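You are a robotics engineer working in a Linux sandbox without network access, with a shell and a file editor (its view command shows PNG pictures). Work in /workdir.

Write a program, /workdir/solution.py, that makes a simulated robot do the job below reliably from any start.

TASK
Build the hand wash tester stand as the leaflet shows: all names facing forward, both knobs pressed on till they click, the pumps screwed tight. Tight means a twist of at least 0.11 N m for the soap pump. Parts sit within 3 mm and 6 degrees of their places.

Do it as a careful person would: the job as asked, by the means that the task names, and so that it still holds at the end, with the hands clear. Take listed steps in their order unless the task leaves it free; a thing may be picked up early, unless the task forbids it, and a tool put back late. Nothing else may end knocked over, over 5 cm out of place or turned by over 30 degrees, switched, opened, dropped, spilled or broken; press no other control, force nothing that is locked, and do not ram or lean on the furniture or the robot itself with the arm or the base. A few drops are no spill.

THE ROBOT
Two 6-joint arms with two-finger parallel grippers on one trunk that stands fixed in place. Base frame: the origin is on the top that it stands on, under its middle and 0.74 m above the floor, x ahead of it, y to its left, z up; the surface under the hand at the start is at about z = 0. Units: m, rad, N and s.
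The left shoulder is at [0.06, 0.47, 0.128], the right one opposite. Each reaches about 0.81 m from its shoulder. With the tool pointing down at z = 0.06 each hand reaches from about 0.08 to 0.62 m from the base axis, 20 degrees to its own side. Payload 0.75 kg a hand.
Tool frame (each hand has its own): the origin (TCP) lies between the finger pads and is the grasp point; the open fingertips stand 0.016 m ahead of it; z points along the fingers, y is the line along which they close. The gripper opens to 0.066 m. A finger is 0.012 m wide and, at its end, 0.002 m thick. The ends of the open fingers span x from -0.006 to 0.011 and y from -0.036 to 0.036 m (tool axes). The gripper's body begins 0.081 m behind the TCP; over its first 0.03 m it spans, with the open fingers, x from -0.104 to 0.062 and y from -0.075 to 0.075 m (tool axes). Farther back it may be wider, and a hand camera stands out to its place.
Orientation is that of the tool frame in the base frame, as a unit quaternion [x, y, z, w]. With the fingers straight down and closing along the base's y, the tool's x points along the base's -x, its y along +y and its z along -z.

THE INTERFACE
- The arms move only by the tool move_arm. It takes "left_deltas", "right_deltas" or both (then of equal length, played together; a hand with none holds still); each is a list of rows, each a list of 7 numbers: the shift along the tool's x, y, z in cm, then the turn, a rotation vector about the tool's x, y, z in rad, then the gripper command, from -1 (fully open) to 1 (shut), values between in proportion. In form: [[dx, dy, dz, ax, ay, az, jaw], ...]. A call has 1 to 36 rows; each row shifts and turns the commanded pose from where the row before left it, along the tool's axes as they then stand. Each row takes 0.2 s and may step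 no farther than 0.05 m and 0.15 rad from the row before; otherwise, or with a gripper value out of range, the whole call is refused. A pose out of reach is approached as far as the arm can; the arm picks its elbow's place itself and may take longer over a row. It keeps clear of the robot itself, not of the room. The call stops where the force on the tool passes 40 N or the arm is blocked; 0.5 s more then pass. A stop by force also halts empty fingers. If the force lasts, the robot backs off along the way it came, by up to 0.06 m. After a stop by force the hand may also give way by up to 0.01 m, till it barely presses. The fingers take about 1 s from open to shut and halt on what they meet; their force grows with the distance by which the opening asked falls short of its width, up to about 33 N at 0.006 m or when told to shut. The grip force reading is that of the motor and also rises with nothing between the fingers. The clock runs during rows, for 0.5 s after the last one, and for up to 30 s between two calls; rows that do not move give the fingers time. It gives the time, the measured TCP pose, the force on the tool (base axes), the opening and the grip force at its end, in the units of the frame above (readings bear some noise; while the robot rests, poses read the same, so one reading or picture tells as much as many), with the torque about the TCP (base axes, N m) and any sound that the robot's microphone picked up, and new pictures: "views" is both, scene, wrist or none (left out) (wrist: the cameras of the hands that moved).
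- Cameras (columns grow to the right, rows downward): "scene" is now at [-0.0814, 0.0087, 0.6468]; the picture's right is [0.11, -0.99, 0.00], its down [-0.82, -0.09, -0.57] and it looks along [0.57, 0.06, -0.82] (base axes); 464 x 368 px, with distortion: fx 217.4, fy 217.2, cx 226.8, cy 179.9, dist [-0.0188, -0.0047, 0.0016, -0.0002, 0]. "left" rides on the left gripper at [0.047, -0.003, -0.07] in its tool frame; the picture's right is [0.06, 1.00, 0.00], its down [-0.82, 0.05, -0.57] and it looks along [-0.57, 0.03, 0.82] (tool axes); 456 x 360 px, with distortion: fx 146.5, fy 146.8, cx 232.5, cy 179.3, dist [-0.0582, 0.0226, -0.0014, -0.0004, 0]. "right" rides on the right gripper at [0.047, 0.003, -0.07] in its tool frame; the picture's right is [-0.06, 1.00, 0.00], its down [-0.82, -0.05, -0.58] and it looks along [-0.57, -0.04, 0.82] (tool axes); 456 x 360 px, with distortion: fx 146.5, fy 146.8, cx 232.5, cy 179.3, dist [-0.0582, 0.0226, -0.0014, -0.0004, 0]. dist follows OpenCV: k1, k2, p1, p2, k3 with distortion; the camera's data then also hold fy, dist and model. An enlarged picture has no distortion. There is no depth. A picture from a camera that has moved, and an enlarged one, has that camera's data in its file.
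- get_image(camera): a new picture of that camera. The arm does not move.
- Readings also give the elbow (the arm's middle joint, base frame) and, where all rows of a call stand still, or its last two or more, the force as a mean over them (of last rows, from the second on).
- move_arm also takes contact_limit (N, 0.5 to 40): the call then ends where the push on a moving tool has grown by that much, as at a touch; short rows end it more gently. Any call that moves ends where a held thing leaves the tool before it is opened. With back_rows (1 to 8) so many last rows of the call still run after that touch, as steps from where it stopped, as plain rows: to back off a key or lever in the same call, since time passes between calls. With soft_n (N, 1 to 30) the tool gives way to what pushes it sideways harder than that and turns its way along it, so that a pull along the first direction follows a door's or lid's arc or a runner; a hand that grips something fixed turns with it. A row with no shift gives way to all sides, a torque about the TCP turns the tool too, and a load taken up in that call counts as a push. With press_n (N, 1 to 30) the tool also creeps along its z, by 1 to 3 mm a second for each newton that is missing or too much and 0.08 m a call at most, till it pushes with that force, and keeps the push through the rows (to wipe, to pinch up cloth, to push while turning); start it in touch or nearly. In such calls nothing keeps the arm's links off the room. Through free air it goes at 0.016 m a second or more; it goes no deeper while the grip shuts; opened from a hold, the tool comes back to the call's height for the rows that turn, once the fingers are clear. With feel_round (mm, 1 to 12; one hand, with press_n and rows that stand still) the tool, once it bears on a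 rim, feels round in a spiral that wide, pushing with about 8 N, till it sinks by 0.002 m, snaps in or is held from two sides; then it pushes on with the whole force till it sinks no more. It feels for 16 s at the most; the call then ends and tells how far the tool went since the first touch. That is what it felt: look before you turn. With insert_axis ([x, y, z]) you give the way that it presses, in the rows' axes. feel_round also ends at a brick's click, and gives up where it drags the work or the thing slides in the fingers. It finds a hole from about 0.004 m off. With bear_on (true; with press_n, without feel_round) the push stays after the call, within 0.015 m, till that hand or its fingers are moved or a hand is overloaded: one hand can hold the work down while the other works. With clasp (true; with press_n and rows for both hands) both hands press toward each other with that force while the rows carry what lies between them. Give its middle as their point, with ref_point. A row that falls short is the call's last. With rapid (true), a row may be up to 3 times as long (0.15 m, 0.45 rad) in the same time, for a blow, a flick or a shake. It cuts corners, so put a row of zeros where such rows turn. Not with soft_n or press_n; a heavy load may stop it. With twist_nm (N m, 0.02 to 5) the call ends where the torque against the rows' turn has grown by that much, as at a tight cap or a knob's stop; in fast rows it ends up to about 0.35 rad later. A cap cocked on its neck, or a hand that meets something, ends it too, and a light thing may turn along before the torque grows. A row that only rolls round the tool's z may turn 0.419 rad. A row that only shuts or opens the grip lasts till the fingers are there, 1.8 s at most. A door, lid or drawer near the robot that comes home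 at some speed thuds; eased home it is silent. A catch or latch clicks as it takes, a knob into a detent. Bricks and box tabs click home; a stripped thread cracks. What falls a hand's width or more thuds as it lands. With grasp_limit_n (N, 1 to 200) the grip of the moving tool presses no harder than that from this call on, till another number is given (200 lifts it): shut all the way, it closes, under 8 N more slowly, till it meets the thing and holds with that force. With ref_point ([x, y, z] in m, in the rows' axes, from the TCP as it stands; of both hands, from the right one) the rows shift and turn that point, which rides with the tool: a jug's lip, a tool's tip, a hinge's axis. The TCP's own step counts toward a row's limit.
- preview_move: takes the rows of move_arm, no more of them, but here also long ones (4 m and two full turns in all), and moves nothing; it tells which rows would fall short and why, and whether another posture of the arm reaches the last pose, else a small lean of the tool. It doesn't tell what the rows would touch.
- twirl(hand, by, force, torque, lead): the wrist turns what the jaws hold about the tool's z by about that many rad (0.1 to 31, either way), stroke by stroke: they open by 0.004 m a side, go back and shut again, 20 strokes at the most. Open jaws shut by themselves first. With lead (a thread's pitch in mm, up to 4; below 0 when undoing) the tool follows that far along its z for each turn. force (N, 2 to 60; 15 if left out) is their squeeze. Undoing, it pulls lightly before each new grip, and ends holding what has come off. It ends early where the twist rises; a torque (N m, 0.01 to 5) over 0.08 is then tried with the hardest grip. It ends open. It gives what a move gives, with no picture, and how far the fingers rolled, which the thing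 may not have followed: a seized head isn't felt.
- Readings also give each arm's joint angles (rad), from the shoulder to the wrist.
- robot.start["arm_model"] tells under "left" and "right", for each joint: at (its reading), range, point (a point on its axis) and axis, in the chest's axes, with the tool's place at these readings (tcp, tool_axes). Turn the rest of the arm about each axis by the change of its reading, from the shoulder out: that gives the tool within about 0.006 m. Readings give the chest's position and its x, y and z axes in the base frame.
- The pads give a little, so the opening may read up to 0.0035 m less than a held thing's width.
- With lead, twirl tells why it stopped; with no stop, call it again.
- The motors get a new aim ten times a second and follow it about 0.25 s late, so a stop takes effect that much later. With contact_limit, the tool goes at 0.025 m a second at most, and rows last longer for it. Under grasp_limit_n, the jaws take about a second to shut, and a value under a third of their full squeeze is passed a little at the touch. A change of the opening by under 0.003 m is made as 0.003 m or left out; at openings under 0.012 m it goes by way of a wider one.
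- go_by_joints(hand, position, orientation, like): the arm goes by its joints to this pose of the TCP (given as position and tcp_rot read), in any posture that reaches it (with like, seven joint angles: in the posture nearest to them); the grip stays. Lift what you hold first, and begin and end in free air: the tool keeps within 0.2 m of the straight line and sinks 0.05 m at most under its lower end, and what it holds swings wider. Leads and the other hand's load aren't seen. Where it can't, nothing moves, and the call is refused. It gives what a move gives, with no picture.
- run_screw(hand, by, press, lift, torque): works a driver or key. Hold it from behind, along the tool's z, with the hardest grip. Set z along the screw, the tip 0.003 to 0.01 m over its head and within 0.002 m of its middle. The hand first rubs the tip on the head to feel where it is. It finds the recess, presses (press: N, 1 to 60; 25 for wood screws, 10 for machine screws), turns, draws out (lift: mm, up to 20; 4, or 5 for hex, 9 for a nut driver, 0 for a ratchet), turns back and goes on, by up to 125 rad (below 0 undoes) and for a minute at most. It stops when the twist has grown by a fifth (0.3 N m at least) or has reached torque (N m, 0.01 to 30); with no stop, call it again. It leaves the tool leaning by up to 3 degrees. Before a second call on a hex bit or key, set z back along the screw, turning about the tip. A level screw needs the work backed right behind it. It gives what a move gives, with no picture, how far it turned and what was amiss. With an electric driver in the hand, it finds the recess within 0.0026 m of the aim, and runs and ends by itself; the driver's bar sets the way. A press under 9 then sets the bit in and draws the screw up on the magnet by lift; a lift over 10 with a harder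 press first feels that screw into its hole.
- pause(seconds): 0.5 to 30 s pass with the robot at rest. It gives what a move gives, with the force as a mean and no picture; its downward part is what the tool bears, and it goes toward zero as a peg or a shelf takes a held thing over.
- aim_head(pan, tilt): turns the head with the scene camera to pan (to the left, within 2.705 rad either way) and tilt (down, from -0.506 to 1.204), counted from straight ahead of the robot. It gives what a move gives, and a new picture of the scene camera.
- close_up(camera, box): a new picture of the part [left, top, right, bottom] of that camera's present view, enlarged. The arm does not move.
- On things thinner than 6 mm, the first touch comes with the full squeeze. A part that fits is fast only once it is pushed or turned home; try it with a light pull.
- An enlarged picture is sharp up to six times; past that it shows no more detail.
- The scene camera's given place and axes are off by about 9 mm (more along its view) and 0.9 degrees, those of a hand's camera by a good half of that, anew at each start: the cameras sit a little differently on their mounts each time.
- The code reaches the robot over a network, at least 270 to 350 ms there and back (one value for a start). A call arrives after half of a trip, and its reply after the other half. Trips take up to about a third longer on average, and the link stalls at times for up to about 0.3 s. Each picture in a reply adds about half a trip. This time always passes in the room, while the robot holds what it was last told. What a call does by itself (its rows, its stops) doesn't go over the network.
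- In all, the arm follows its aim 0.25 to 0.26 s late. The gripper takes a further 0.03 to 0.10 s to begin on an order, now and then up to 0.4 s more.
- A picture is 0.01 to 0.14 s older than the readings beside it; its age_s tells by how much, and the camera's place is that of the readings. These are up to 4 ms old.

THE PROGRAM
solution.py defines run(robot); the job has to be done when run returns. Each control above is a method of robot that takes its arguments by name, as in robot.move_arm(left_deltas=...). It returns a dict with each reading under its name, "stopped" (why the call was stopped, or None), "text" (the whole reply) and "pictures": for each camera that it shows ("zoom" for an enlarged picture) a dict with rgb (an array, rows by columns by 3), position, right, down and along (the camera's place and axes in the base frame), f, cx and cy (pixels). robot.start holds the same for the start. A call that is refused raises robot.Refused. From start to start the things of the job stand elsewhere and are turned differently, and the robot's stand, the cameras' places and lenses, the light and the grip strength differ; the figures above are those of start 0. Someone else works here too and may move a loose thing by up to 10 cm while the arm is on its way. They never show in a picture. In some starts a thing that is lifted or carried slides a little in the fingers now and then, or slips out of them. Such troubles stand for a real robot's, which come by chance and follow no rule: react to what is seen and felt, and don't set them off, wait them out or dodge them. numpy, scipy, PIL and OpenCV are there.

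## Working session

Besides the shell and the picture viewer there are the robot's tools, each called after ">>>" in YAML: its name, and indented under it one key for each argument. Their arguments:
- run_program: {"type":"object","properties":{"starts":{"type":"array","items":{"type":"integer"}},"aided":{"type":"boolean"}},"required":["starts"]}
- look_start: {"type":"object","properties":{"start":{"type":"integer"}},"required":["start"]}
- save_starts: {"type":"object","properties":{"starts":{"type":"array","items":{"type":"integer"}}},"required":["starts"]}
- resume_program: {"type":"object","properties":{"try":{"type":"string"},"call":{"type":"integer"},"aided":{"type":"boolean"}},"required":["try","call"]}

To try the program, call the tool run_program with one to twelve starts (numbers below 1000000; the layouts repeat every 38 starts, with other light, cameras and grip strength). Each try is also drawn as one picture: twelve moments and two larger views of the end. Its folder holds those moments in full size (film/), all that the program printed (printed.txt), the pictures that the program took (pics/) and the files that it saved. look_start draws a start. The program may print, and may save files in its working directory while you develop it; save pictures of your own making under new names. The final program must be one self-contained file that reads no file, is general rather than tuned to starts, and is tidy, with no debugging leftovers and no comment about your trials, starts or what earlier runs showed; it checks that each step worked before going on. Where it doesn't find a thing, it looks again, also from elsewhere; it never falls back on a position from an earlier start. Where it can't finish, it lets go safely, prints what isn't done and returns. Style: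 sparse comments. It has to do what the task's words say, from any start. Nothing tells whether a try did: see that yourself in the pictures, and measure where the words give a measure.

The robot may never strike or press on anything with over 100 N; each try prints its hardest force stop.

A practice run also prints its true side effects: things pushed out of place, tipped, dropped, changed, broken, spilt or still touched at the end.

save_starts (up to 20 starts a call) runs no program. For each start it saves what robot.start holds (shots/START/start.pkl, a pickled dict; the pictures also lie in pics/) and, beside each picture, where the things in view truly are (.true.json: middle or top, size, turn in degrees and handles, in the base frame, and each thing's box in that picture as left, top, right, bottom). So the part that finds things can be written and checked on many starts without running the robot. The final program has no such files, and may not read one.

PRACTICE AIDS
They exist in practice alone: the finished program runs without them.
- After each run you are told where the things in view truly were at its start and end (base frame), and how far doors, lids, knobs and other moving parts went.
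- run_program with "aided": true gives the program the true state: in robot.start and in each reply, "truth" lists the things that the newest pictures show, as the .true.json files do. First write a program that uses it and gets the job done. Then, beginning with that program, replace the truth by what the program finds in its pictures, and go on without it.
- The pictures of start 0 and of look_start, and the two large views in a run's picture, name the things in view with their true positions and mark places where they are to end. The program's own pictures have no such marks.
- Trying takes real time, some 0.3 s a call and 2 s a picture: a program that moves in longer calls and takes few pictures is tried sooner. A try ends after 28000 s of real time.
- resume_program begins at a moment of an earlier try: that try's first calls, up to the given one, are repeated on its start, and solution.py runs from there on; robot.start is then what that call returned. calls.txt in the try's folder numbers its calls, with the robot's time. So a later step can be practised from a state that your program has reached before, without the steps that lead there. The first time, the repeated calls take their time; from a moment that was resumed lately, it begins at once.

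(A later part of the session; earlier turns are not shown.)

```bash
cd /workdir; cat src/60_search.py src/70_plan.py
```

```text
# ---------------------------------------------------------------- finding things

def table_grid(step):
    axes = [np.linspace(low, high, 2 * int((high - low) / step) + 3)[1::2] for low, high in TABLE.T]
    return np.array([(x, y, 0) for x in axes[0] for y in axes[1]])


def sweep(view, thing, rest, centre, radius):
    """For each turn of a thing that rests near `centre`, its best few (score, pose) by its outline."""
    kind, eye = thing.kind, view.pose[:3, 3]
    cell, level = kind.grain / 2 * MM, carry(rest, kind.middle)[2]

    def flat(points):
        xy = eye + (points - eye) * (level - eye[2]) / np.minimum(points[:, 2:] - eye[2], -0.05) - centre
        return (xy[:, 0] + 1j * xy[:, 1]) / cell

    def channels(z, polar=1.0, plain=1.0):
        doubled = z * z / (np.abs(z) + 1e-9)
        return np.stack([polar * z.real, polar * z.imag, plain * doubled.real, plain * doubled.imag], -1).astype(np.float32)

    sides = kind.sides if abs(rest[2, 2]) > 0.9 else 1
    reach = norm(carry(rest, kind.shape.corners)[:, :2], axis=1).max()
    yaws = circle(int(2 * np.pi * reach / cell / 4 / sides) + 1) / sides if sides else np.zeros(1)
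    outlines = []
    for pose in shift(centre) @ spin(Z, yaws) @ rest:
        index, points, out, outline = kind.shape.seen_from(carry(inv(pose), eye))
        at, ahead, outside = (flat(carry(pose, (points + MM * d)[outline])) for d in (0, kind.shape.along[index], out))
        normal = 1j * (ahead - at) / (np.abs(ahead - at) + 1e-9)
        outlines.append((pose, at, normal * np.sign((normal.conj() * (outside - at)).real)))
    half, slack = int(max(np.abs(at).max() for _, at, _ in outlines)) + 2, int(radius / cell) + 1
    x, y = np.mgrid[-half - slack:half + slack + 1, -half - slack:half + slack + 1] * cell
    uv = view.project(centre + np.stack([x, y, 0 * x + level], -1))
    image = sample(view.tone(thing.tone), uv)
    fall = -ndimage.gaussian_filter(image, 1.3, (1, 0)) - 1j * ndimage.gaussian_filter(image, 1.3, (0, 1))
    plain = (1 + REVERSED.get(thing.tone, -1)) / 2
    field = channels(fall / (np.abs(fall) + 0.06 - 0.04 * plain) * view.inside(uv), 1 - plain, plain)
    found = []
    for pose, at, normal in outlines:
        template = np.zeros((2 * half + 1, 2 * half + 1, 4), np.float32)
        np.add.at(template, (np.rint(at.real).astype(int) + half, np.rint(at.imag).astype(int) + half), channels(normal))
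        scores = cv2.matchTemplate(field, template, cv2.TM_CCORR)
        for _ in range(1 if kind.sides else 2 if sides else 6):
            _, score, _, (j, i) = cv2.minMaxLoc(scores)
            found.append((score / len(at), shift(cell * np.array([i - slack, j - slack, 0])) @ pose))
            cv2.circle(scores, (j, i), 10, -np.inf, -1)
    return found


def candidates(room, views, thing):
    """Where the thing might be: (score, pose, rest, view)."""
    kind, holder, known = thing.kind, room.all(HOLDER)[0], views[0].maps
    if (kind, thing.tone) not in known:
        places, found = [], known.setdefault((kind, thing.tone), [])
        for rest in kind.rests:
            height = np.ptp(carry(rest, kind.shape.points)[:, 2])
            radius = np.clip(1.6 * kind.grain * MM * views[0].pose[2, 3] / height, 0.025, 0.1)
            places += [(rest, centre, radius, 0.08 * (rest is kind.rests[0])) for centre in table_grid(2 * radius)]
        if thing.failures and kind in PARTS:  # it may have dropped on the stand
            stand = [shift((x, 0, BASE_TOP * MM)) @ rest for rest in kind.rests for x in (-0.1, 0, 0.1)]
            for poses, radius in ((stand, 0.06), (free_seats(room, thing)[::24] if kind is not PUMP else [], 0.003)):
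                places += [(shift(-pose[:3, 3] * [1, 1, 0]) @ pose, levelled(room.base.pose @ pose)[:3, 3], radius, 0) for pose in poses]
        if kind is PUMP and holder.pose is not None:
            places += [(shift(HOLDER_TOP * MM * Z), carry(levelled(holder.pose), (x, y, 0)), 0.025, 0.3)
                       for x, y in itertools.product((-0.052, 0, 0.052), repeat=2)]
        spread = np.random.default_rng(0).uniform(-1.1, 1.1, (1, 1500, 3)) * [1, 1, 0]
        for rest, centre, radius, bonus in places:
            patch = centre + carry(rest, kind.middle) + spread * radius
            left = np.ones(patch.shape[:2], bool)
            for view in sorted(views, key=lambda view: -view.inside(view.project(patch), 10).sum()):
                uv = view.project(patch)
                likely = left & view.inside(uv) & ((sample(view.tone(thing.tone), uv) > 0.5) | (thing.tone in REVERSED))
                left &= ~view.inside(uv, 10)
                if likely.any() and between(centre - view.pose[:3, 3], -Z) < 1.05:
                    found += [(score + bonus, pose, rest, view)
                              for score, pose in sweep(view, thing, rest, centre, radius) if score + bonus / 3 > 0.19]
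    return known[kind, thing.tone]


def lumps(kind, pose):
    """Points well inside a thing."""
    return carry(pose, np.vstack([(s.centre + s.corners[::len(s.corners) // 8]) / 2 for s in kind.shape.solids]))


def sight_of(room, thing, view, slack):
    """Fits a resting thing that may be `slack` mm off. The sight's `quality` tells how well it fits."""
    kind, pose = thing.kind, thing.settled()
    middle = carry(pose, kind.middle)
    turning = slack * MM / kind.radius / DEG * bool(kind.sides or abs(pose[2, 2]) < 0.9)
    tipping = 5 if thing.crooked else 4 if kind is PUMP else 0.4
    guess = Guess(pose, (slack, slack, 1 + 0.3 * tipping, tipping, tipping, turning), middle)
    sight = Sight(view, thing.shape, thing.tone, guess, screens=room.screens(thing, *room.all(BAR_REST)))
    sight.seek(guess, kind.grain, 800)
    sight = fit_from_many(sight, 16 if thing.tone in REVERSED else 2)
    sight.quality = sight.share * min(sight.cover / 0.5, sight.count / 20, 1)
    inner = lumps(kind, np.eye(4))[:8]
    inner = inner[sight.shows(inner)]
    if thing.tone not in REVERSED:
        sight.quality *= min(np.sum(sample(sight.tone, sight.pixels(inner)[None])) / len(inner) / 0.4, 1) if len(inner) else 0
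    return sight


def read_name(thing, sight):
    """Adds to the evidence on which face bears the name: print is rough, a blank face is smooth."""
    half, y, low, high = thing.kind.name_zone
    z, x = np.mgrid[low:high:0.5, -half:half:0.5]
    for k, face in enumerate(thing.kind.faces):
        points = carry(face, np.stack([x, 0 * x + y, z], -1) * MM)
        pose, uv = sight.thing.pose @ face, sight.pixels(points)
        facing = -unit(sight.camera.pose[:3, 3] - carry(sight.thing.pose, points.mean((0, 1)))) @ pose[:3, 1]
        sharpness = abs(np.linalg.det([uv[0, 2] - uv[0, 0], uv[2, 0] - uv[0, 0]])) / norm(uv[2, 0] - uv[0, 0])
        if facing > 0.25 and sharpness > 0.6 and sight.shows(points[::3, ::3].reshape(-1, 3)).all():
            shade = sample(sight.view.rgb.mean(2), uv)
            strokes = ndimage.gaussian_filter(shade, (2.5, 1)) - ndimage.gaussian_filter(shade, (2.5, 3.5))
            rough = np.percentile(np.abs(strokes), 80) / shade.mean() + 1e-6
            if thing.kind is BOTTLE and cv2.resize(sample(sight.tone, uv), (2, 2), interpolation=cv2.INTER_AREA).max() > 0.6:
                rough = 1e-6  # a label would cover the colour
            note("  face", k, facing, sharpness, rough)
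            thing.evidence[k] += np.clip(2 * np.log(rough / 0.034), -1, 1.5) * min(2.5 * facing * sharpness, 2)


def find_nozzle(thing, sight):
    scores = {}
    for angle in circle(36):
        trial = Sight(sight.view, pump_shape(angle), "white", sight.thing, sight.camera, sight.screens)
        if carry(sight.thing.pose, trial.shape.solids[-1].corners)[:, 2].min() > -0.004 and trial.choose():
            trial.match(1.2)
            close = np.clip(1.5 - np.abs(trial.misses(trial.uv)) / np.maximum(1.2 * trial.scale, 1.5), 0, 1)
            scores[angle] = np.sum(np.where(trial.outline, trial.weight * close - 0.45, 2.3 * trial.weight * close - 0.3))
            scores[angle] += 2 * (angle == thing.nozzle)
    thing.nozzle = max(scores, key=scores.get, default=None)


def measure(room, thing, view, slack):
    """Updates a thing from a view, if it is about where it was."""
    sight = sight_of(room, thing, view, slack)
    note("measure", thing.name, sight.quality, sight.cover, offset(thing.pose, sight.thing.pose, thing.middle) / U6, show=[sight])
    if sight.quality < {"white": 0.5, "black": 0.75}.get(thing.tone, 0.55):
        return False
    thing.pose, thing.quality = sight.thing.pose, sight.quality
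    if thing.kind.name_zone:
        read_name(thing, sight)
    if thing.kind is PUMP:
        find_nozzle(thing, sight)
    return True


def spot(room, thing, camera, views):
    """Finds a thing in views from where the camera now is, and confirms it in a close-up."""
    kind, others = thing.kind, room.screens(thing, *room.all(BAR_REST))
    solids = others + [(solid, np.eye(4)) for solid in FIXTURES]
    options = sorted(candidates(room, views, thing), key=lambda option: -option[0])
    attitudes, fits = {}, []
    for score, pose, rest, view in options:
        inner, tried = lumps(kind, pose), attitudes.setdefault(round(rest[2, 2]), [])
        if len(tried) >= 6 or any(norm(inner[:, None] - t, axis=2).min(1).max() < 0.3 * kind.radius for t in tried):
            continue
        if (any(solid.gap(carry(inv(at), inner[:8])).min() < 0 for solid, at in solids)
                or hidden(inner, view.pose[:3, 3], others).mean() > 0.7):
            continue
        tried.append(inner)
        trial = Thing(kind, thing.tone)
        trial.pose, trial.rest, trial.crooked = pose, rest, kind is PUMP and rest[2, 2] > 0.9
        sight = sight_of(room, trial, view, kind.grain)
        trial.pose = sight.thing.pose
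        fits.append((sight.quality + score, sight.quality, trial))
    note("spot", thing.name, [(round(float(a - b), 2), round(float(b), 2)) for a, b, _ in fits])
    for _, quality, trial in sorted(fits, key=lambda f: -f[0])[:2]:
        thing.pose, thing.rest, thing.crooked, thing.nozzle = trial.pose, trial.rest, trial.crooked, None
        thing.evidence = -10.0 * ((trial.pose @ kind.faces)[:, 2, 2] < -0.5)
        if quality > 0.45 and measure(room, thing, camera.shoot(thing.corners), 2):
            return True
    thing.pose = None
    return False


def spot_all(room, things, camera, views):
    """What is found but fits poorly has to stand a second look, from elsewhere."""
    for thing in [thing for thing in things if spot(room, thing, camera, views)]:
        if thing.quality < 0.7:
            def worth(eyes):
                clear = np.mean([~hidden(p, eyes, room.screens(thing)) for p in lumps(thing.kind, thing.pose)[::3]], 0)
                return clear + np.minimum(between(eyes - thing.middle, views[0].pose[:3, 3] - thing.middle), 0.5)

            with suppress(Failed):
                look_closely(room, thing, worth)


def survey(room, things):
    """Looks for things all over the table with the scene camera."""
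    room.park()
    xs, ys = ((0.02, 0.3), (0.28, 0.68)), ((-0.48, -0.14), (-0.17, 0.17), (0.14, 0.52))
    views = [room.head.shoot(np.array(list(itertools.product(x, y, (0, 0.05)))), 0) for x in xs for y in ys]
    spot_all(room, things, room.head, views)


def best_viewpoint(room, target, distances, worth, seed=0):
    """The arm and the free pose from which its camera sees the target, by the worth of the camera's place."""
    poses, options = viewpoints(target, distances, 1500, seed=seed), []
    for arm in room.arms:
        q, eyes = arm.solve(poses), (poses @ arm.mount)[:, :3, 3]
        merit = np.where((arm.leeway(q) > 0.05) & (poses[:, 2, 3] > 0.1), worth(eyes), -9)
        merit -= 0.04 * np.abs(q - arm.q).max(1) + 0.2 * np.maximum(np.abs(q[:, 3]) - 1.2, 0)
        best = np.argsort(-merit)[:120]
        best = best[(merit[best] > -5) & (room.transit_gap(arm, q[best]) > 0.03)]
        options += [(merit[k], arm, poses[k]) for k in best[:1]]
    if not options:
        raise Failed("no hand can get a view of that place")
    return max(options, key=lambda option: option[0])[1:]


def visit(room, arm, pose):
    room.park(room.other(arm))
    room.travel(arm, pose)


def look_closely(room, thing, worth, seed=0):
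    arm, pose = best_viewpoint(room, thing.middle, (0.17, 0.4), lambda eyes: worth(eyes) - norm(eyes - thing.middle, axis=1), seed)
    visit(room, arm, pose)
    if not measure(room, thing, arm.shoot(thing.corners), 4):
        raise Lost(thing)


def explore(room, things, looks):
    """Searches with the hands' cameras, first where the scene camera can't see."""
    points = table_grid(0.02) + 0.01 * Z
    points = points[clearance(np.append(points, 0 * points[:, :1], 1)[:, None], room.obstacles(), floor=False) > 0.008]
    need = 0.03 + hidden(points, room.head.eye()[:3, 3], room.screens())
    need *= np.min([norm(points - arm.shoulder, axis=1) for arm in room.arms], 0) < 0.68
    close = norm(points[:, None] - points, axis=2) < 0.09
    for look in range(looks):
        missing = [thing for thing in things if thing.pose is None]
        if not missing:
            return
        zone = close[np.argmax(close @ need)]
        target = np.average(points[zone], 0, need[zone] + 1e-9)
        try:
            arm, pose = best_viewpoint(room, target, (0.25, 0.33), lambda eyes: unit(eyes - target)[:, 2], look)
            visit(room, arm, pose)
            view = arm.shoot(points[zone], 25)
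            spot_all(room, missing, arm, [view])
            need[view.inside(view.project(points), 20) & ~hidden(points, view.pose[:3, 3], room.screens())] *= 0.1
        except Failed as failure:
            print(failure)
        need[zone] *= 0.4


def read_faces(room, thing):
    """Looks at the faces that may bear the name."""
    for look in range(3):
        if thing.front_known:
            break
        faces = (thing.pose @ thing.kind.faces)[thing.evidence > thing.evidence.max() - 1]
        half, y, low, _ = np.array(thing.kind.name_zone) * MM

        def worth(eyes):
            clear = [~np.any([hidden(carry(face, [1.3 * x, y, low]), eyes, room.screens(thing)) for x in (-half, half)], 0)
                     * np.clip(-4 * unit(eyes - carry(face, [0, y, low])) @ face[:3, 1] - 1.2, 0, 1) for face in faces]
            return np.minimum(np.sum(clear, 0), len(faces) - 1)

        look_closely(room, thing, worth, look)


def find_front(room, thing):
    read_faces(room, thing)
    if thing.kind.name_zone and thing.front_known:
        face = thing.kind.faces[np.argmax(thing.evidence)]
        thing.pose, thing.rest, thing.evidence = thing.pose @ face, thing.rest @ face, 1.5 * (np.arange(len(thing.evidence)) == 0)


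def find_leaflet(room):
    guess = Guess(shift(0.52 * X), (15, 50, 0, 0, 0, 3))
    sight = Sight(room.head.shoot(), LEAFLET.shape, "white", guess)
    sight.reversed = -1
    sight.seek(guess, LEAFLET.grain, 3000)
    fit([sight], (8, 5))
    note("leaflet", sight.share, guess.pose[:3, 3] * 1000, show=[sight])
    room.all(LEAFLET)[0].pose = guess.pose


def fit_stand(room, view, pose, slack=2.5, screens=()):
    """Fits the base with all that is on it: its pose, and how many edge samples were found and expected."""
    room.put_base(levelled(pose))
    guess = Guess(room.base.pose, (slack, slack, 1.2, 0.4, 0.4, slack / 3), room.base.middle)
    sights = [Sight(view, Shape(thing.shape.step).join(thing.shape, inv(guess.pose) @ thing.pose), thing.tone, guess,
                    screens=room.screens(thing) + list(screens))
              for thing in room.things if thing is room.base or thing.placed and thing.kind.sides]
    if slack > 3:
        sights[0].seek(guess, slack, 800)
    fit(sights, (4, 2.5, 1.5, 1))
    found, expected = sum(s.count for s in sights), sum(s.outline.sum() for s in sights)
    note("base", found / max(expected, 1), found, offset(pose, guess.pose, view.pose[:3, 3] * [1, 1, 0]) / U6, np.sqrt(np.diag(guess.covariance)) / U6, show=sights)
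    room.put_base(pose)
    return guess.pose, found, expected


def see_base(room, view, screens=(), slack=2.5):
    """Updates the base's pose, if the view shows enough of it. False if it isn't there."""
    pose, found, expected = fit_stand(room, view, room.base.pose, slack, screens)
    if found > max(0.55 * expected, 40):
        room.put_base(pose)
    return found > 0.55 * (expected - 50)


def find_base(room):
    room.put_base(None)
    view, tried, fits = room.head.shoot(), [], []
    for _, pose, _, _ in sorted(candidates(room, [view], room.base), key=lambda option: -option[0]):
        corners = carry(pose, BASE.shape.corners)
        if len(tried) < 8 and all(np.abs(corners - other).max() > 0.025 for other in tried):
            tried.append(corners)
            fits.append(fit_stand(room, view, pose, 6))
    for pose, _, _ in sorted(fits, key=lambda f: -f[1] / (f[2] + 20))[:2]:
        room.put_base(pose)
        if see_base(room, room.head.shoot(room.base.corners)):
            return room.put_base(levelled(room.base.pose))
    room.put_base(None)
    raise Failed("the base is nowhere to be seen")


def check_base(room):
    room.park()
    view = room.head.shoot()
    if room.base.pose is None or not see_base(room, view, slack=5):
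        find_base(room)
    return view


def count_pumps(room):
    """A neck that shows its colour bears no pump; any other does."""
    for bottle in room.all(BOTTLE):
        rim = carry(bottle.pose, (NECK_TOP * Z + 8 * spin(Z, circle(12))[:, :3, 0]) * MM)
        bare = sample(room.picture.tone(bottle.tone), room.picture.project(rim)[None]).mean() > 0.06
        booked = [pump for pump in room.all(PUMP) if pump.placed and norm((pump.seat - bottle.seat)[:2, 3]) < 0.01]
        missing = sorted((pump for pump in room.all(PUMP) if pump.pose is None), key=lambda pump: pump.sought)
        for pump in (booked if bare else [] if booked else missing[:1]):
            pump.seat = shift((*bottle.seat[:2, 3], THREAD_TOP * MM))
            pump.pose, pump.placed = None if bare else room.base.pose @ pump.seat, not bare
            pump.crooked, pump.done, pump.wound = True, False, 0
            note("neck", bottle.name, bare)


def refresh(room, wanted):
    """Checks that the loose things are where they were, and looks for the ones that aren't."""
    before, room.picture = room.picture, check_base(room)
    if wanted.kind is PUMP:
        count_pumps(room)
    loose = [thing for thing in room.things if not thing.placed and thing.kind not in (BASE, LEAFLET, BAR_REST)]
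    for thing in loose if before else ():
        if thing.pose is None or hidden(thing.corners, room.head.eye()[:3, 3], room.screens(thing)).mean() > 0.6:
            continue
        uv = room.picture.project(thing.corners)
        patch = np.stack(np.meshgrid(*np.linspace(uv.min(0) - 2, uv.max(0) + 2, 30).T), -1)
        alike = np.corrcoef([sample(view.rgb, patch).ravel() for view in (before, room.picture)])[0, 1]
        if not alike > 0.9 and not measure(room, thing, room.head.shoot(thing.corners), 5):
            thing.pose = None
    missing = [thing for thing in loose if thing.pose is None]
    if any(not thing.sought or thing is wanted for thing in missing):
        survey(room, missing)
        room.unseen = []
        explore(room, missing, 4 + 4 * wanted.failures * (wanted.pose is None))
    for thing in loose:
        thing.sought = thing.pose is None
    bar, rest = room.all(BAR) + room.all(BAR_REST)
    if rest.pose is None and bar.pose is not None:
        rest.pose = levelled(bar.pose)


# ---------------------------------------------------------------- choosing grasps

WIDE, NARROW = 0.014, 0.008  # how much wider than a thing the fingers open


def way_out(kind, pose):
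    """The lift that frees a thing from where it rests."""
    return pose[:3, 2] * kind.hover if pose[2, 2] > 0.9 else 0.04 * Z


def usable(thing, grasps):
    """The grasps in which the hand touches the thing with its pads alone."""
    solids, good = [(solid, np.eye(4)) for solid in thing.shape.solids], np.zeros(len(grasps), bool)
    for width in np.unique(thing.kind.widths[thing.kind.widths < OPEN]):
        chosen = thing.kind.width(grasps) == width
        hands = inv(grasps[chosen]) @ shift(np.outer([0, -0.01, -0.025], Z))[:, None]
        good[chosen] = clearance(place_balls(hands, hand_balls(width + 0.004)), solids, 0.002, floor=False).min(0) > 0
    return grasps[good]


def merits(room, arm, thing, poses, grasps, slack=NARROW):
    """How good each grasp is for taking or leaving the thing at each pose; -inf where it can't be done."""
    kind = thing.kind
    grace = (len(grasps) == 1) + min(thing.failures / 4, 0.75)  # for a grasp that is chosen already, or hard to find
    least_gap, least_leeway = 0.001 - 0.002 * grace, 0.06 - 0.05 * min(grace, 1.2)
    tools = poses[:, None] @ inv(grasps)
    merit = np.full(tools.shape[:2], -np.inf)
    level = np.abs(tools[..., 2, 1]) < (0.2 if kind.sides and not thing.crooked else 0.55)
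    for width in np.unique(kind.widths):
        chosen = level & (tools[..., 2, 2] < -0.1) & (kind.width(grasps) == width)
        if not chosen.any():
            continue
        _, first, copies = np.unique(tools[chosen].round(4).reshape(-1, 16) + 0.0, True, True, axis=0)
        tool, lift = tools[chosen][first], way_out(kind, poses[0])
        q = arm.solve(np.array([tool @ shift(-f * kind.standoff * Z) for f in (0, 0.25, 0.55, 1)]
                               + [shift(f * lift) @ tool for f in (0.5, 1)]))
        leeway = np.minimum(arm.leeway(q).min(0), 0.9 - np.abs(q - q[0]).max((0, 2)))
        gap, reached = np.full(len(tool), -1.0), leeway > least_leeway
        if reached.any():
            balls = arm.balls(q[:, reached], width + slack) * [1, 1, 1, 1.15]
            gap[reached] = clearance(balls, room.obstacles(thing), 0.012).min(0)
        worth = (np.log(np.maximum(gap, 3e-4) / 0.012) + 0.5 * np.log(np.clip(leeway, 1e-3, 0.35) / 0.35)
                 - 0.7 * between(tool[:, :3, 2], -Z) ** 2 - 3 * np.abs(tool[:, 2, 1]) - 0.1 * np.abs(q[0, :, 3])
                 - 0.3 * (tool @ arm.mount)[:, 2, 2] - 0.5 * (width < 0.015) + 1000 * np.minimum(gap, 0))
        merit[chosen] = np.where(gap > least_gap, worth, -np.inf)[copies.ravel()]
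    hold = kind.hold(grasps)
    return merit - 300 * ((grasps @ shift(kind.holds[hold]))[:, 2, 3] - kind.depth) - 2.5 * (hold > 0)


def best_carry(room, thing, takes, poses):
    """For each pose the best way to bring the thing there: (merit, arm, grasp)."""
    best = [(-np.inf, None, None)] * len(poses)
    for arm, (grasps, taking) in takes.items():
        if len(grasps):
            total = merits(room, arm, thing, poses, grasps) + taking
            best = [max(old, (row.max(), arm, grasps[row.argmax()]), key=lambda way: way[0]) for old, row in zip(best, total)]
    return best


def feasible(room, thing, poses):
    """For each arm the grasps that work at any of the poses, and their merits. Failures shuffle their order."""
    grasps, ways, rng = usable(thing, thing.kind.grasps), {}, np.random.default_rng(thing.failures)
    for arm in room.arms:
        merit = merits(room, arm, thing, poses, grasps).max(0) + rng.normal(0, 0.2 * max(thing.failures - 1, 0), len(grasps))
        ways[arm] = grasps[merit > -np.inf], merit[merit > -np.inf]
    return ways


def firm(kind, ways):
    """Only the grasps that serve to put a thing in its place."""
    return {arm: [column[(kind.hold(way[0]) == 0) & (np.abs(way[0][:, 1, 2]) < 0.7)] for column in way] for arm, way in ways.items()}


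def free_spots(room, thing):
    """Places to set a thing down, those first that both arms reach well."""
    points, radius = table_grid(0.02), min(thing.kind.radius, 0.055)
    balls = np.append(points + 0.02 * Z, np.full((len(points), 1), 0.7 * radius if thing.kind is BOTTLE else radius), 1)
    gaps = clearance(balls[:, None], room.obstacles(thing), floor=False)
    reach = np.max([norm(points - arm.shoulder, axis=1) for arm in room.arms], 0)
    spots = []
    for k in np.argsort(np.maximum(reach, 0.55) - 3 * gaps):
        if gaps[k] > 0.015 and points[k, 0] > 0.09 and all(norm(points[k] - other) > 0.05 for other in spots):
            spots.append(points[k])
    return spots[:20]


def staging_poses(room, thing, spot, rest):
    poses = shift(spot) @ spin(Z, circle(12)) @ rest
    free = clearance(place_balls(poses, thing.kind.balls), room.obstacles(thing), floor=False) > 0.004
    return poses[free & (carry(rest, thing.shape.corners)[:, 2].min() > -0.004)]


def plan_detour(room, thing, takes, goals):
    """Where to set a thing down so that it can be taken anew and brought to its place: (arm, grasp, pose)."""
    kind, wants, options = thing.kind, firm(thing.kind, feasible(room, thing, goals)), []
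    rests = [kind.resting(rest @ face) for rest in kind.rests[:1 if kind is PUMP else 2] for face in kind.faces]
    rests = list({tuple(rest[2].round(3)): rest for rest in rests if kind is not BOTTLE or rest[2, 2] > 0.9}.values())
    for spot in free_spots(room, thing):
        for rest in rests:
            poses = staging_poses(room, thing, spot, rest)
            there = best_carry(room, thing, takes, poses) if len(poses) else []
            if any(arm for _, arm, _ in there):
                upright = rest[2, :3] @ goals[0, 2, :3]
                options += [(merit + max(onward[0], -30) + 2 * upright, arm, grasp, pose) for (merit, arm, grasp), onward, pose
                            in zip(there, best_carry(room, thing, wants, poses), poses) if arm]
        if sum(option[0] > -7 for option in options) > 8:
            break
    if not options:
        raise Failed(f"no hand can move the {thing.name}")
    note("detour", max(o[0] for o in options), len(options))
    return max(options, key=lambda option: option[0])[1:]


def free_seats(room, thing):
    """The poses on the base that the thing may end in."""
    kind = thing.kind
    if kind.sides:
        return thing.seat @ (kind.faces if kind is BAR else inv(kind.faces[[np.argmax(thing.evidence)]]))
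    taken = [other.seat[0, 3] for other in room.all(kind) if other.placed]
    xs = [x for x in (POST_X if kind is KNOB else POCKET_X) if not np.isclose(x * MM, taken).any()]
    return np.concatenate([seat(x, ROW_Y, THREAD_TOP if kind is PUMP else BAR_Z + BAR_THICKNESS) @ spin(Z, circle(24)) for x in xs])


def plan(room, thing, takes, direct=True):
    """The next carry: (arm, grasp, seat, None), or (arm, grasp, None, a pose on the table) if it needs a new grasp."""
    seats = free_seats(room, thing)
    goals = room.base.pose @ seats
    carries = best_carry(room, thing, firm(thing.kind, takes), goals)
    ways = [(merit + 15 * norm(goal[:3, 3] - arm.shoulder) * (thing.kind is PUMP), arm, grasp, seat, None)
            for (merit, arm, grasp), goal, seat in zip(carries, goals, seats) if arm]
    if ways and direct and thing.front_known:
        return max(ways, key=lambda way: way[0])[1:]
    arm, grasp, pose = plan_detour(room, thing, takes, goals)
    return arm, grasp, None, pose
```

```bash
cd /workdir; cat src/80_handling.py src/85_screwing.py src/90_job.py; cat exp/debug.py exp/full.py
```

```text
# ---------------------------------------------------------------- taking and placing

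def refit(room, thing, view, pose, spreads, axes=np.eye(3)):
    """Fits a thing that most likely is at `pose`. The farther off a fit lies, the better it has to be."""
    kind, pivot = thing.kind, carry(pose, thing.kind.holds[0])
    still, *loose = (Sight(view, kind.shape, thing.tone, Guess(pose, spread, pivot, axes), screens=room.screens(thing))
                     for spread in (np.minimum(spreads[0], (1, 1, 1, 0.3, 0.3, 0.3)), *spreads))
    fit([still], (1.5, 1, 0.8))
    for sight, tries in zip(loose, (1,) if still.share > 0.8 else (16,) if still.share > 0.42 else (16, 150)):
        moved = fit_from_many(sight, tries)
        change = offset(pose, moved.thing.pose, pivot) / np.repeat([0.004, 8 * DEG], 3)
        margin = 0.45 if kind is KNOB else min(0.12 + 0.04 * change @ change, 0.3)
        if moved.share > max(still.share + margin, 0.6 if kind is PUMP else 0.68) and moved.count > 12:
            return moved
    return still


def check_hold(arm):
    if arm.opening < arm.held.kind.width(arm.grasp) - 0.008:
        thing, arm.held = arm.held, None
        raise Failed(f"the {thing.name} slipped out of the fingers")


def see_held(room, arm, view):
    """Updates how the held thing sits in the fingers. Returns what it hides."""
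    check_hold(arm)
    thing = arm.held
    sight = refit(room, thing, view, view.tool @ arm.grasp, [(4, 0.6, 4, 1.5, 8, 1.5), (7, 0.6, 7, 1.5, 22, 1.5)], view.tool[:3, :3])
    note("held", thing.name, sight.share, sight.count, offset(arm.grasp, inv(view.tool) @ sight.thing.pose, carry(arm.grasp, thing.kind.holds[0])) / U6, show=[sight])
    thing.quality = sight.share
    if sight.share > 0.55:
        arm.grasp = inv(view.tool) @ sight.thing.pose
    return [(solid, view.tool @ arm.grasp) for solid in thing.shape.solids]


def reach_in(arm, tool, opening, distance):
    """Moves the fingers along their own line to a pose."""
    near = tool @ shift(-0.008 * Z)
    arm.jaw = opening
    arm.glide(tool @ shift(-distance * Z), near, step=0.008, dwell=2, contact_limit=18)
    arm.learn(near)
    arm.glide(tool, start=near, step=0.003)
    note("at grasp", offset(tool, arm.pose, tool[:3, 3]) / U6)


def take(room, arm, thing, grasp):
    kind, width = thing.kind, thing.kind.width(grasp)
    arm.jaw = OPEN
    visit(room, arm, thing.pose @ inv(grasp) @ shift(-kind.standoff * Z))
    if not measure(room, thing, arm.shoot(thing.corners, 25), 6):
        raise Lost(thing)
    slacks = [s for s in np.linspace(NARROW, WIDE, 4) if merits(room, arm, thing, thing.pose[None], grasp[None], s) > -np.inf]
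    if not slacks or not len(usable(thing, grasp[None])):
        raise Failed(f"the {thing.name} needs another grasp")
    tool = thing.pose @ inv(grasp)
    reach_in(arm, tool, width + slacks[-1], 0.85 * kind.standoff)
    arm.grip(0, grasp_limit_n=200)
    note("gripped", thing.name, arm.opening * 1000, arm.reading("gripper_force"))
    if not -0.005 < arm.opening - width < 0.003:
        raise Failed(f"the fingers missed the {thing.name}")
    slid = carry(inv(arm.pose) @ thing.pose - grasp, kind.holds[kind.hold(grasp)])
    arm.held, arm.grasp, arm.origin = thing, shift(slid * [1, 0, 1]) @ grasp, shift(way_out(kind, thing.pose)) @ tool
    thing.pose, thing.crooked = None, False
    arm.glide(arm.origin, step=0.008)
    see_held(room, arm, arm.shoot())


def let_go(arm, distance):
    thing, arm.held = arm.held, None
    if thing:
        thing.pose = arm.pose @ arm.grasp
    arm.grip(arm.opening + NARROW + MM)
    arm.glide(arm.pose @ shift(-distance * Z), step=0.01)


def look_at_stand(room, arm):
    view = arm.shoot()
    if not see_base(room, view, see_held(room, arm, view) if arm.held else ()):
        raise Lost(room.base)
    return view


def check_seat(room, arm, thing):
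    """Looks whether a thing that was let go sits in its place."""
    arm.grip(OPEN)
    view = look_at_stand(room, arm)
    sight = refit(room, thing, view, thing.pose, [(2, 2, 4, 5, 5, 3)])
    error = offset(thing.pose, sight.thing.pose, thing.middle)
    note("seated", thing.name, sight.share, sight.cover, error / U6, show=[sight])
    if sight.count < 0.5 * (sight.outline.sum() - 15):
        raise Lost(thing)
    if norm(error[:3]) > 0.004 or norm(error[3:]) > 7 * DEG:
        thing.pose, thing.placed, thing.crooked = sight.thing.pose, False, True
        raise Failed(f"the {thing.name} sits badly")


def push_till_click(arm, clicks):
    """Pushes straight down, harder and harder, till more than so many clicks have been heard."""
    start = arm.pose
    with suppress(Failed):
        for force in (7, 12, 17, 22, 26, 30, 33, 34):
            if arm.link.clicks == clicks and (start - arm.pose)[2, 3] < 0.01:
                arm.lean(force * Z)
                note("lean", arm.reading("contact_force"), (arm.pose - start)[:3, 3] / MM)
    arm.take_over()
    return arm.link.clicks > clicks


def feel_in(arm, place, start, width):
    """Lowers the held thing from just over its place and feels it in. True if it gets there."""
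    kind, home = arm.held.kind, place @ inv(arm.grasp)

    def miss():
        return offset(home, arm.pose, place[:3, 3])

    inward = 0.001 * unit((arm.shoulder - home[:3, 3]) * [1, 1, 0])  # a push sends the soft arm outward
    arm.glide(*[shift(inward + (kind.entry + h) * Z) @ home for h in (0.007, -0.006)], start=start, step=0.003)
    note("before", miss() / U6)
    on_rim = miss()[2] > kind.entry - 0.004
    if on_rim:
        arm.press(10, feel_round=width)
    if not on_rim or kind.sides and miss()[2] > 0.003:
        arm.press(10, 2 * DEG * bool(kind.sides) * np.sin(np.arange(1, 13) * np.pi / 3), arm.pose[2, :3])
    note("felt", miss() / U6, arm.opening * 1000)
    check_hold(arm)
    return miss()[2] < (0.003 if kind is PUMP else 0.0055) and norm(miss()[:2]) < 0.0075


def insert(room, arm, seat):
    """Lines the held thing up over its seat by the hand's camera and puts it in."""
    thing, kind, clicks = arm.held, arm.held.kind, room.link.clicks

    def tool_at(height):
        return room.base.pose @ seat @ shift(height * Z) @ inv(arm.grasp)

    def look():
        """Returns how far beside its seat the thing points."""
        look_at_stand(room, arm)
        if thing.quality < 0.38 or np.any(np.abs(offset(planned, tool_at(0), planned[:3, 3])) > np.repeat([0.01, 6 * DEG], 3)):
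            raise Failed(f"the {thing.name} has slid in the fingers")
        return norm(offset(tool_at(0), arm.pose, carry(room.base.pose @ seat, kind.shape.corners[:, 2].min() * Z))[:2])

    def go_to(*heights):
        arm.glide(*map(tool_at, heights), step=0.006, dwell=2)
        arm.learn(tool_at(heights[-1]))

    planned = tool_at(0)
    visit(room, arm, tool_at(kind.hover))
    for attempt in range(3):
        for _ in range(4):
            if look() < 0.0035 or kind is not PUMP:  # a pump's tube enters from up here
                break
            go_to(kind.hover + 0.008, kind.hover)
        top = tool_at(kind.entry + 0.012)
        go_to(0.95 * kind.hover, kind.entry + 0.012)
        if look() < 0.009 and (arm.pose - top)[2, 3] < 0.011 and feel_in(arm, room.base.pose @ seat, top, 6 + attempt):
            thing.done = kind is KNOB and push_till_click(arm, clicks)
            thing.seat, thing.placed = seat, True
            let_go(arm, kind.standoff)
            room.put_base(room.base.pose)
            return check_seat(room, arm, thing) if kind.sides else None
        arm.glide(shift(0.6 * kind.entry * Z) @ arm.pose, tool_at(kind.hover), step=0.006)
    raise Failed(f"the {thing.name} won't go in")


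def set_down(room, arm, pose):
    thing, kind = arm.held, arm.held.kind
    visit(room, arm, shift(0.035 * Z) @ pose @ inv(arm.grasp))
    see_held(room, arm, arm.shoot())
    near = shift(0.008 * Z) @ pose @ inv(arm.grasp)
    arm.glide(near, step=0.006, dwell=2)
    arm.learn(near)
    arm.glide(shift(-0.0095 * Z) @ near, start=near, step=0.003)
    let_go(arm, kind.standoff)
    arm.grip(OPEN)
    thing.pose, thing.rest = pose, kind.resting(pose)
    if not measure(room, thing, arm.shoot(thing.corners, 25), 5):
        raise Lost(thing)


def bring(room, thing):
    """Moves a thing to its seat, or else to a place from where that can be done."""
    fresh = not room.bearer
    if fresh:
        if thing.pose is None:
            raise Failed(f"the {thing.name} is nowhere to be seen")
        find_front(room, thing)
        arm, grasp, _, _ = plan(room, thing, feasible(room, thing, thing.pose[None]))
        note("take", thing.name, arm.name, thing.middle, (thing.pose @ inv(grasp))[:3, 2])
        take(room, arm, thing, grasp)
    arm = room.bearer
    _, _, seat, pose = plan(room, thing, {arm: (arm.grasp[None], np.zeros(1))}, fresh or thing.failures % 2)
    if seat is None:
        note("stage", pose[:3, 3])
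        thing.detours += 1
        set_down(room, arm, pose)
    else:
        note("insert", seat[0, 3], (room.base.pose @ seat @ inv(arm.grasp))[:3, 2])
        insert(room, arm, seat)


def check_name(room, thing):
    """Reads once more, on the stand, which way a name faces."""
    thing.evidence = np.where(thing.kind.faces[:, 2, 2] > 0, 0.3 * thing.evidence, -10)
    measure(room, thing, room.head.shoot(thing.corners, 4), 1)
    note("name", thing.name, thing.evidence)
    if thing.evidence.argmax():
        read_faces(room, thing)
    room.put_base(room.base.pose)
    if thing.evidence.max() > thing.evidence[0] + 1:
        thing.placed, thing.crooked = False, True
        raise Failed(f"the name on the {thing.name} doesn't face forward")
    thing.done = True


def from_above(room, arm, thing, height, angles, opening):
    """Upright poses of the pads' middle over a thing on the stand, and their joint angles; only the free ones."""
    tools = shift(thing.pose[:3, 3] + height * Z) @ spin(Z, angles) @ spin(Y, np.pi) @ shift(-PADS)
    q = arm.solve(tools)
    free = (arm.leeway(q - arm.zero) > 0.02) & (clearance(arm.balls(q, opening), room.obstacles(thing)) > 0)
    return tools[free], q[free]


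def nearest_arm(room, thing, height):
    for arm in sorted(room.arms, key=lambda arm: norm(arm.shoulder - thing.middle)):
        if len(from_above(room, arm, thing, height, circle(12), 0)[0]):
            return arm
    raise Failed(f"no hand reaches over the {thing.name}")


def press_home(room, knob):
    """Pushes a knob that hasn't clicked with the fingertips."""
    arm, clicks = nearest_arm(room, knob, 0.034), room.link.clicks
    tools, q = from_above(room, arm, knob, 0.034, circle(12), 0.006)
    tool, before, arm.jaw = tools[np.argmin(np.abs(q[:, 5]))], knob.middle, 0.006
    visit(room, arm, shift(0.05 * Z) @ tool)
    look_at_stand(room, arm)
    reach_in(arm, shift(knob.middle - before) @ tool, 0.006, 0.04)
    knob.done = push_till_click(arm, clicks)
    arm.glide(shift(0.05 * Z) @ tool)
    if not knob.done:
        knob.placed, knob.crooked = not knob.failures % 2, True
        raise Failed("the knob didn't click")


# ---------------------------------------------------------------- screwing pumps on

THREAD, PITCH, COLLAR = 4 * np.pi, 0.004 / (2 * np.pi), 0.022


def nozzle_angle(pump):
    """How far the nozzle of a pump on the stand is turned from the front, anticlockwise."""
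    return wrap(heading(pump.seat[:3, 0]) + (pump.nozzle or 0))


def advance(room, pump, angle, threaded):
    """Books a clockwise turn of a pump on the stand."""
    pump.wound = max(pump.wound + angle * threaded, 0)
    height = THREAD_TOP * MM - min(pump.wound, THREAD) * PITCH
    pump.seat = shift((*pump.seat[:2, 3], height)) @ spin(Z, nozzle_angle(pump) - angle)
    pump.pose, pump.nozzle = room.base.pose @ pump.seat, 0


def see_pump(room, arm, pump):
    """Looks down on a pump on its bottle: where its nozzle points, and whether it sits straight."""
    look_at_stand(room, arm)
    advance(room, pump, 0, False)
    view, screens = arm.shoot(carry(pump.pose, cage(26, 26, 0, 42, 0, 2)[:, :3])), room.screens(pump)
    tipping = 1 if pump.wound > 5 else 8
    body = fit_from_many(Sight(view, PUMP.shape, "white", Guess(pump.pose, (1.5, 1.5, 3, tipping, tipping, 0)), screens=screens))
    find_nozzle(pump, body)
    whole = Sight(view, pump_shape(0), "white", Guess(body.thing.pose @ spin(Z, pump.nozzle or 0), (1, 1, 1, 1, 1, 8)), screens=screens)
    fit([whole], (2, 1.2, 0.8))
    error, pump.nozzle = offset(pump.pose, whole.thing.pose, pump.pose[:3, 3]), 0
    note("pump", body.share, whole.share, error / U6, show=[whole])
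    pump.crooked |= whole.share < 0.45 or between(whole.thing.pose[:3, 2], Z) > 6 * DEG
    if whole.share > 0.45 or not pump.wound:
        advance(room, pump, -error[5], pump.wound > 0)


def over_collar(room, arm, pump, aiming):
    """Where to grip the collar, beside the nozzle, and by how much the wrist has to roll to bring that to the front."""
    angles = heading(pump.pose[:3, 1]) + (pump.nozzle or 0) + np.add.outer([0, np.pi], np.linspace(-0.3, 0.3, 13)).ravel()
    tools, q = from_above(room, arm, pump, COLLAR, angles, 0.042)
    if not len(tools):
        raise Failed("no hand reaches over that pump")
    ways = [(max(wrist, 0.5 - wrist, abs(wrist + angle)) + 0.2 * abs(angle) if aiming else wrist, tool, angle)
            for tool, wrist in zip(tools, q[:, 5]) for angle in nozzle_angle(pump) % (2 * np.pi) - np.array([0, 2 * np.pi])]
    return min(ways, key=lambda way: way[0])[1:]


def stroke_left(arm):
    return JOINT_HIGH[5] - 0.02 + arm.zero[5] - arm.q[5]


def roll(room, arm, pump, angle, pace, twist):
    """Turns the gripped collar along its thread. True if that ends because the twist has grown by so much."""
    start = arm.q[5]
    angle = np.clip(angle, JOINT_LOW[5] + arm.zero[5] - start, stroke_left(arm))
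    reply = arm.press(3, np.linspace(0, angle, int(abs(angle) / pace) + 4)[1:], twist_nm=twist, ref_point=PADS.tolist())
    advance(room, pump, arm.q[5] - start, True)
    note("rolled", arm.q[5] - start, pump.wound, (carry(arm.pose, PADS) - pump.pose[:3, 3] - COLLAR * Z) / MM, arm.reading("torque")[2])
    if arm.opening < 0.026:
        raise Failed("the fingers came off the pump")
    return "torque" in (reply["stopped"] or "")


def reseat(room, arm, pump, angle):
    """Takes the gripped pump off its thread, turns it clockwise by the angle and sets it on again."""
    start, place = arm.pose, pump.pose

    def tool_at(height, angle):
        return place @ shift(height * Z) @ spin(Z, -angle) @ inv(arm.grasp)

    arm.held, arm.grasp, pump.crooked = pump, inv(start) @ place, True
    arm.grasp[1, 3] = 0
    try:
        arm.glide(tool_at(0.007, 0), step=0.003)
        back = max(-0.5, JOINT_LOW[5] - 0.05 - arm.q[5])
        arm.glide(tool_at(0.009, back), start=tool_at(0.007, 0))
        note("pulled", (arm.pose - start)[2, 3] / MM, arm.reading("contact_force"))
        if (arm.pose - start)[2, 3] < 0.003:
            raise Failed("the pump doesn't come off its thread")
        top = tool_at(0.02, angle)
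        arm.glide(*[tool_at(0.026, a) for a in np.linspace(back, angle, 7)], top, dwell=2)
        arm.learn(top)
        advance(room, pump, angle, False)
        pump.crooked = not feel_in(arm, pump.pose, top, 6)
    finally:
        arm.held = None


def wind(room, arm, pump):
    """One stroke with the collar gripped: fast while the thread runs free, slowly at its end. True if it is tight."""
    early = pump.wound < THREAD - 0.45 and roll(room, arm, pump, THREAD - 0.3 - pump.wound, 0.12, 0.16)
    if stroke_left(arm) < 0.9 or not (roll(room, arm, pump, 1.2, 0.037, 0.16) and roll(room, arm, pump, 0.3, 0.037, 0.16)):
        return False
    if early and pump.wound < 0.4 * THREAD:
        roll(room, arm, pump, -pump.wound, 0.08, 0.14)
        pump.wound, pump.crooked = 0, True
        raise Failed("the pump jams on its thread")
    return True


def screw(room, pump):
    """Screws a pump tight, with a new grip for each stroke. It starts facing forward, so it ends that way too."""
    arm, above, tight = nearest_arm(room, pump, COLLAR), shift(0.05 * Z), False
    arm.jaw = OPEN
    visit(room, arm, above @ over_collar(room, arm, pump, not pump.wound)[0])
    for stroke in range(11):
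        see_pump(room, arm, pump)
        if tight:
            pump.done = True
            return
        askew = stroke + pump.failures / 2 < 2 and abs(nozzle_angle(pump)) > 3.5 * DEG
        aiming = not pump.wound and (askew or pump.crooked and stroke < 3)
        tool, angle = over_collar(room, arm, pump, aiming)
        room.travel(arm, above @ tool, 0.008)
        reach_in(arm, tool, 0.042, 0.045)
        arm.grip(0, grasp_limit_n=200 if aiming else 14 + 4 * max(stroke - 6, 0))
        note("collar", arm.opening * 1000, (arm.pose - tool)[:3, 3] / MM, nozzle_angle(pump), pump.wound, aiming)
        if not 0.026 < arm.opening < 0.033:
            raise Failed("the fingers missed the pump's collar")
        if aiming:
            reseat(room, arm, pump, angle)
        else:
            tight = wind(room, arm, pump)
        let_go(arm, 0.05)
    raise Failed("the pump doesn't get tight")


# ---------------------------------------------------------------- the job

def get_ready(room):
    room.park()
    room.head.wide = View(room.link.call("aim_head", pan=0, tilt=1.0)["pictures"]["scene"])
    find_leaflet(room)
    find_base(room)
    if not calibrate(room, room.base):
        raise Failed("the hands' pictures of the base don't agree")
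    find_leaflet(room)
    room.ready = True


def next_thing(room):
    """In the leaflet's order; within a step, far places first, and things that gave trouble last."""
    for kind in PARTS:
        things = [thing for thing in room.all(kind) if not thing.done]
        if things:
            def rank(thing):
                far = carry(room.base.pose, thing.seat[:3, 3])[1] if kind.sides and room.base.pose is not None else 0
                return thing.failures + thing.detours - 3 * thing.placed, far
            return room.bearer.held if room.bearer else min(things, key=rank)


def work_on(room, thing):
    if room.bearer:
        check_base(room)
    else:
        refresh(room, thing)
    checkpoint(room)  # note(
    if not thing.placed:
        bring(room, thing)
    elif thing.kind is BAR:
        thing.done = True
    else:
        {KNOB: press_home, PUMP: screw}.get(thing.kind, check_name)(room, thing)


def recover(room):
    """Frees the hands after a failed step. A thing that is still held stays in the hand."""
    for arm in room.arms:
        with suppress(Failed):
            arm.take_over()
            if arm.held:
                arm.grip(0)
                check_hold(arm)
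        for _ in range(4 if arm.held else 2):
            with suppress(Failed):
                if arm.pose[2, 3] < 0.2:
                    if not arm.held and arm.jaw < arm.opening - 0.002:
                        arm.grip(arm.opening + NARROW)
                    arm.glide(shift(0.025 * Z) @ arm.pose if arm.held else arm.pose @ shift(-0.03 * Z))


def leave(room):
    """Puts down what is still held and takes the hands away."""
    arm = room.bearer
    if arm:
        with suppress(Failed):
            room.park(arm)
            arm.glide(shift(-way_out(arm.held.kind, arm.origin @ arm.grasp)) @ arm.origin, step=0.005, contact_limit=18)
        with suppress(Failed):
            let_go(arm, 0.06)
    for arm in room.arms:
        with suppress(Failed):
            room.park(arm)


def carry_out(room):
    while thing := next_thing(room) if room.ready else room.base:
        if thing.failures + thing.detours > 8:
            return
        try:
            work_on(room, thing) if room.ready else get_ready(room)
        except Failed as failure:
            print(f"{thing.name}: {failure}")
            note("FAILED", thing.name, str(failure))
            thing.failures += 1
            recover(room)


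def run(robot):
    room = Room(robot)
    for arm in room.arms:
        arm.take_over()
    carry_out(room)
    leave(room)
    undone = [thing.name for thing in room.things if thing.kind in PARTS and not thing.done]
    print("Not done: " + ", ".join(undone) if undone else "The stand is built.")
    finale(room)  # note(
import pickle, time, os
np.set_printoptions(precision=2,suppress=True,linewidth=220)
U6=np.array([MM]*3+[DEG]*3)
LOG=[]; _out=open('debug.txt','w'); _now=[0,0]; TRUTH={}; _n=[0]; _t0=time.time()
def note(*a,show=None):
    tag=''
    if show:
        _n[0]+=1; tag='#%d'%_n[0]; im=(np.clip(show[0].view.rgb/2,0,1)**0.7*255).astype(np.uint8)
        for si in show:
            if not len(getattr(si,'points',[])): continue
            uv=si.pixels(si.points); good=getattr(si,'good',[])
            if len(good)!=len(uv): good=np.ones(len(uv),bool)
            for p,g in zip(uv,good): cv2.circle(im,tuple(int(x) for x in np.clip(p*16,-1e5,1e5)),9,(0,255,0) if g else (255,0,0),-1,cv2.LINE_AA,4)
        cv2.putText(im,tag+' '+' '.join(x for x in a if isinstance(x,str)),(2,12),0,.45,(255,255,0))
        os.makedirs('fits',exist_ok=True); si=show[0]; v=si.view
        if hasattr(v,'raw'): pickle.dump(dict(a=a,raw=dict(v.raw,rgb=cv2.imencode('.png',v.raw['rgb'])[1]),pose=v.pose,tool=getattr(v,'tool',None),fingers=[(x.corners,p) for x,p in v.fingers],tone=si.tone_name,guess=si.thing.__dict__,screens=[(x.corners,p) for x,p in si.screens],truth=TRUTH.get('now')),open('fits/%03d.pkl'%_n[0],'wb'))
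        cv2.imwrite('fits/%03d.jpg'%_n[0],im[...,::-1],[1,93])
    print('[%d %.0fs]'%tuple(_now)+tag,*[round(float(x),3) if isinstance(x,(float,np.floating)) else x for x in a],file=_out,flush=True)
_call=Link.call
def _logged(self,name,**k):
    _now[0]+=1
    r=_call(self,name,**k); _now[1]=self.state['time_s']
    if 'truth' in r: TRUTH['now']=r['truth']; TRUTH.setdefault('all',{}).update({(t['name'],*t['centre']):t for t in r['truth']})
    extra=[l for l in r['text'].split('\n') if not l.startswith(('left_','right_','chest','head pan','time_s','left joints allow','right joints allow')) and 'times; it has' not in l and l.strip()]
    if extra and name not in('get_image','go_by_joints','aim_head'): note('   >>',name,{a:b for a,b in k.items() if 'deltas' not in a and a!='insert_axis'},' | '.join(extra).replace('; the commanded pose is now the measured one','.').replace('it sank and bears again, or is held from two sides','SANK').replace(' tool went since the first touch',''))
    return r
Link.call=_logged
def frozen(x):
    if isinstance(x,View): return dict(x.__dict__,rgb=x.rgb.astype(np.float16),fingers=[(s.corners,p) for s,p in x.fingers],maps={},raw=None)
    return type(x)(frozen(y) for y in x) if isinstance(x,(list,tuple)) else x
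def dump(room):
    pickle.dump(dict(log=frozen(LOG),truth=list(TRUTH.get('all',{}).values()),things=[(t.name,t.pose,t.evidence) for t in room.things]),open('log.pkl','wb'))
    note('real time',time.time()-_t0,'cpu',time.process_time())
_AK=('zero','mount','nominal_mount','aim','jaw','bias','grasp','wide','origin')
def checkpoint(room):
    th=[{k:v for k,v in t.__dict__.items() if k!='kind'} for t in room.things]
    arms=[dict({k:frozen(getattr(a,k)) for k in _AK},held=room.things.index(a.held) if a.held else None) for a in room.arms]
    pickle.dump((th,arms,room.head.error,frozen(room.head.wide)),open('cp_%d.pkl'%_now[0],'wb')); note('CHECKPOINT',_now[0])
def thawed(d):
    v=View.__new__(View); v.__dict__.update(d); v.rgb=v.rgb.astype(np.float32); v.fingers=[(Solid(c),p) for c,p in d['fingers']]; v.maps={}; return v
def restore(robot,run,call):
    th,arms,err,wide=pickle.load(open('/workdir/runs/%s/cp_%d.pkl'%(run,call),'rb'))
    class R: start=pickle.load(open('/workdir/shots/4/start.pkl','rb'))
    room=Room(R); room.link.robot=robot; room.link.state=robot.start; _now[0]=call
    room.link.call('pause',seconds=.5); room.unseen=[]; room.ready=True
    for t,d in zip(room.things,th): t.__dict__.update(d)
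    for a,d in zip(room.arms,arms): a.__dict__.update(d); a.wide=thawed(d['wide']); a.held=None if d['held'] is None else room.things[d['held']]
    room.head.error,room.head.wide=err,thawed(wide)
    return room
def pump_truth(room,t):
    if 'now' not in TRUTH: return ''
    r=room.link.call('get_image',camera='scene')
    x=min([x for x in r['truth'] if 'pump' in x['name']],key=lambda x:norm(np.array(x['centre'])-t.middle)); return x['centre'],x['yaw'],x['tilt']
def finale(room):
    checkpoint(room)
    if room.base.pose is not None:
        v=room.head.shoot(carry(room.base.pose,cage(160,55,0,140,0,2)[:,:3]),0); cv2.imwrite('end.png',v.raw['rgb'][...,::-1])
    note('END real',time.time()-_t0,'cpu',time.process_time())
```

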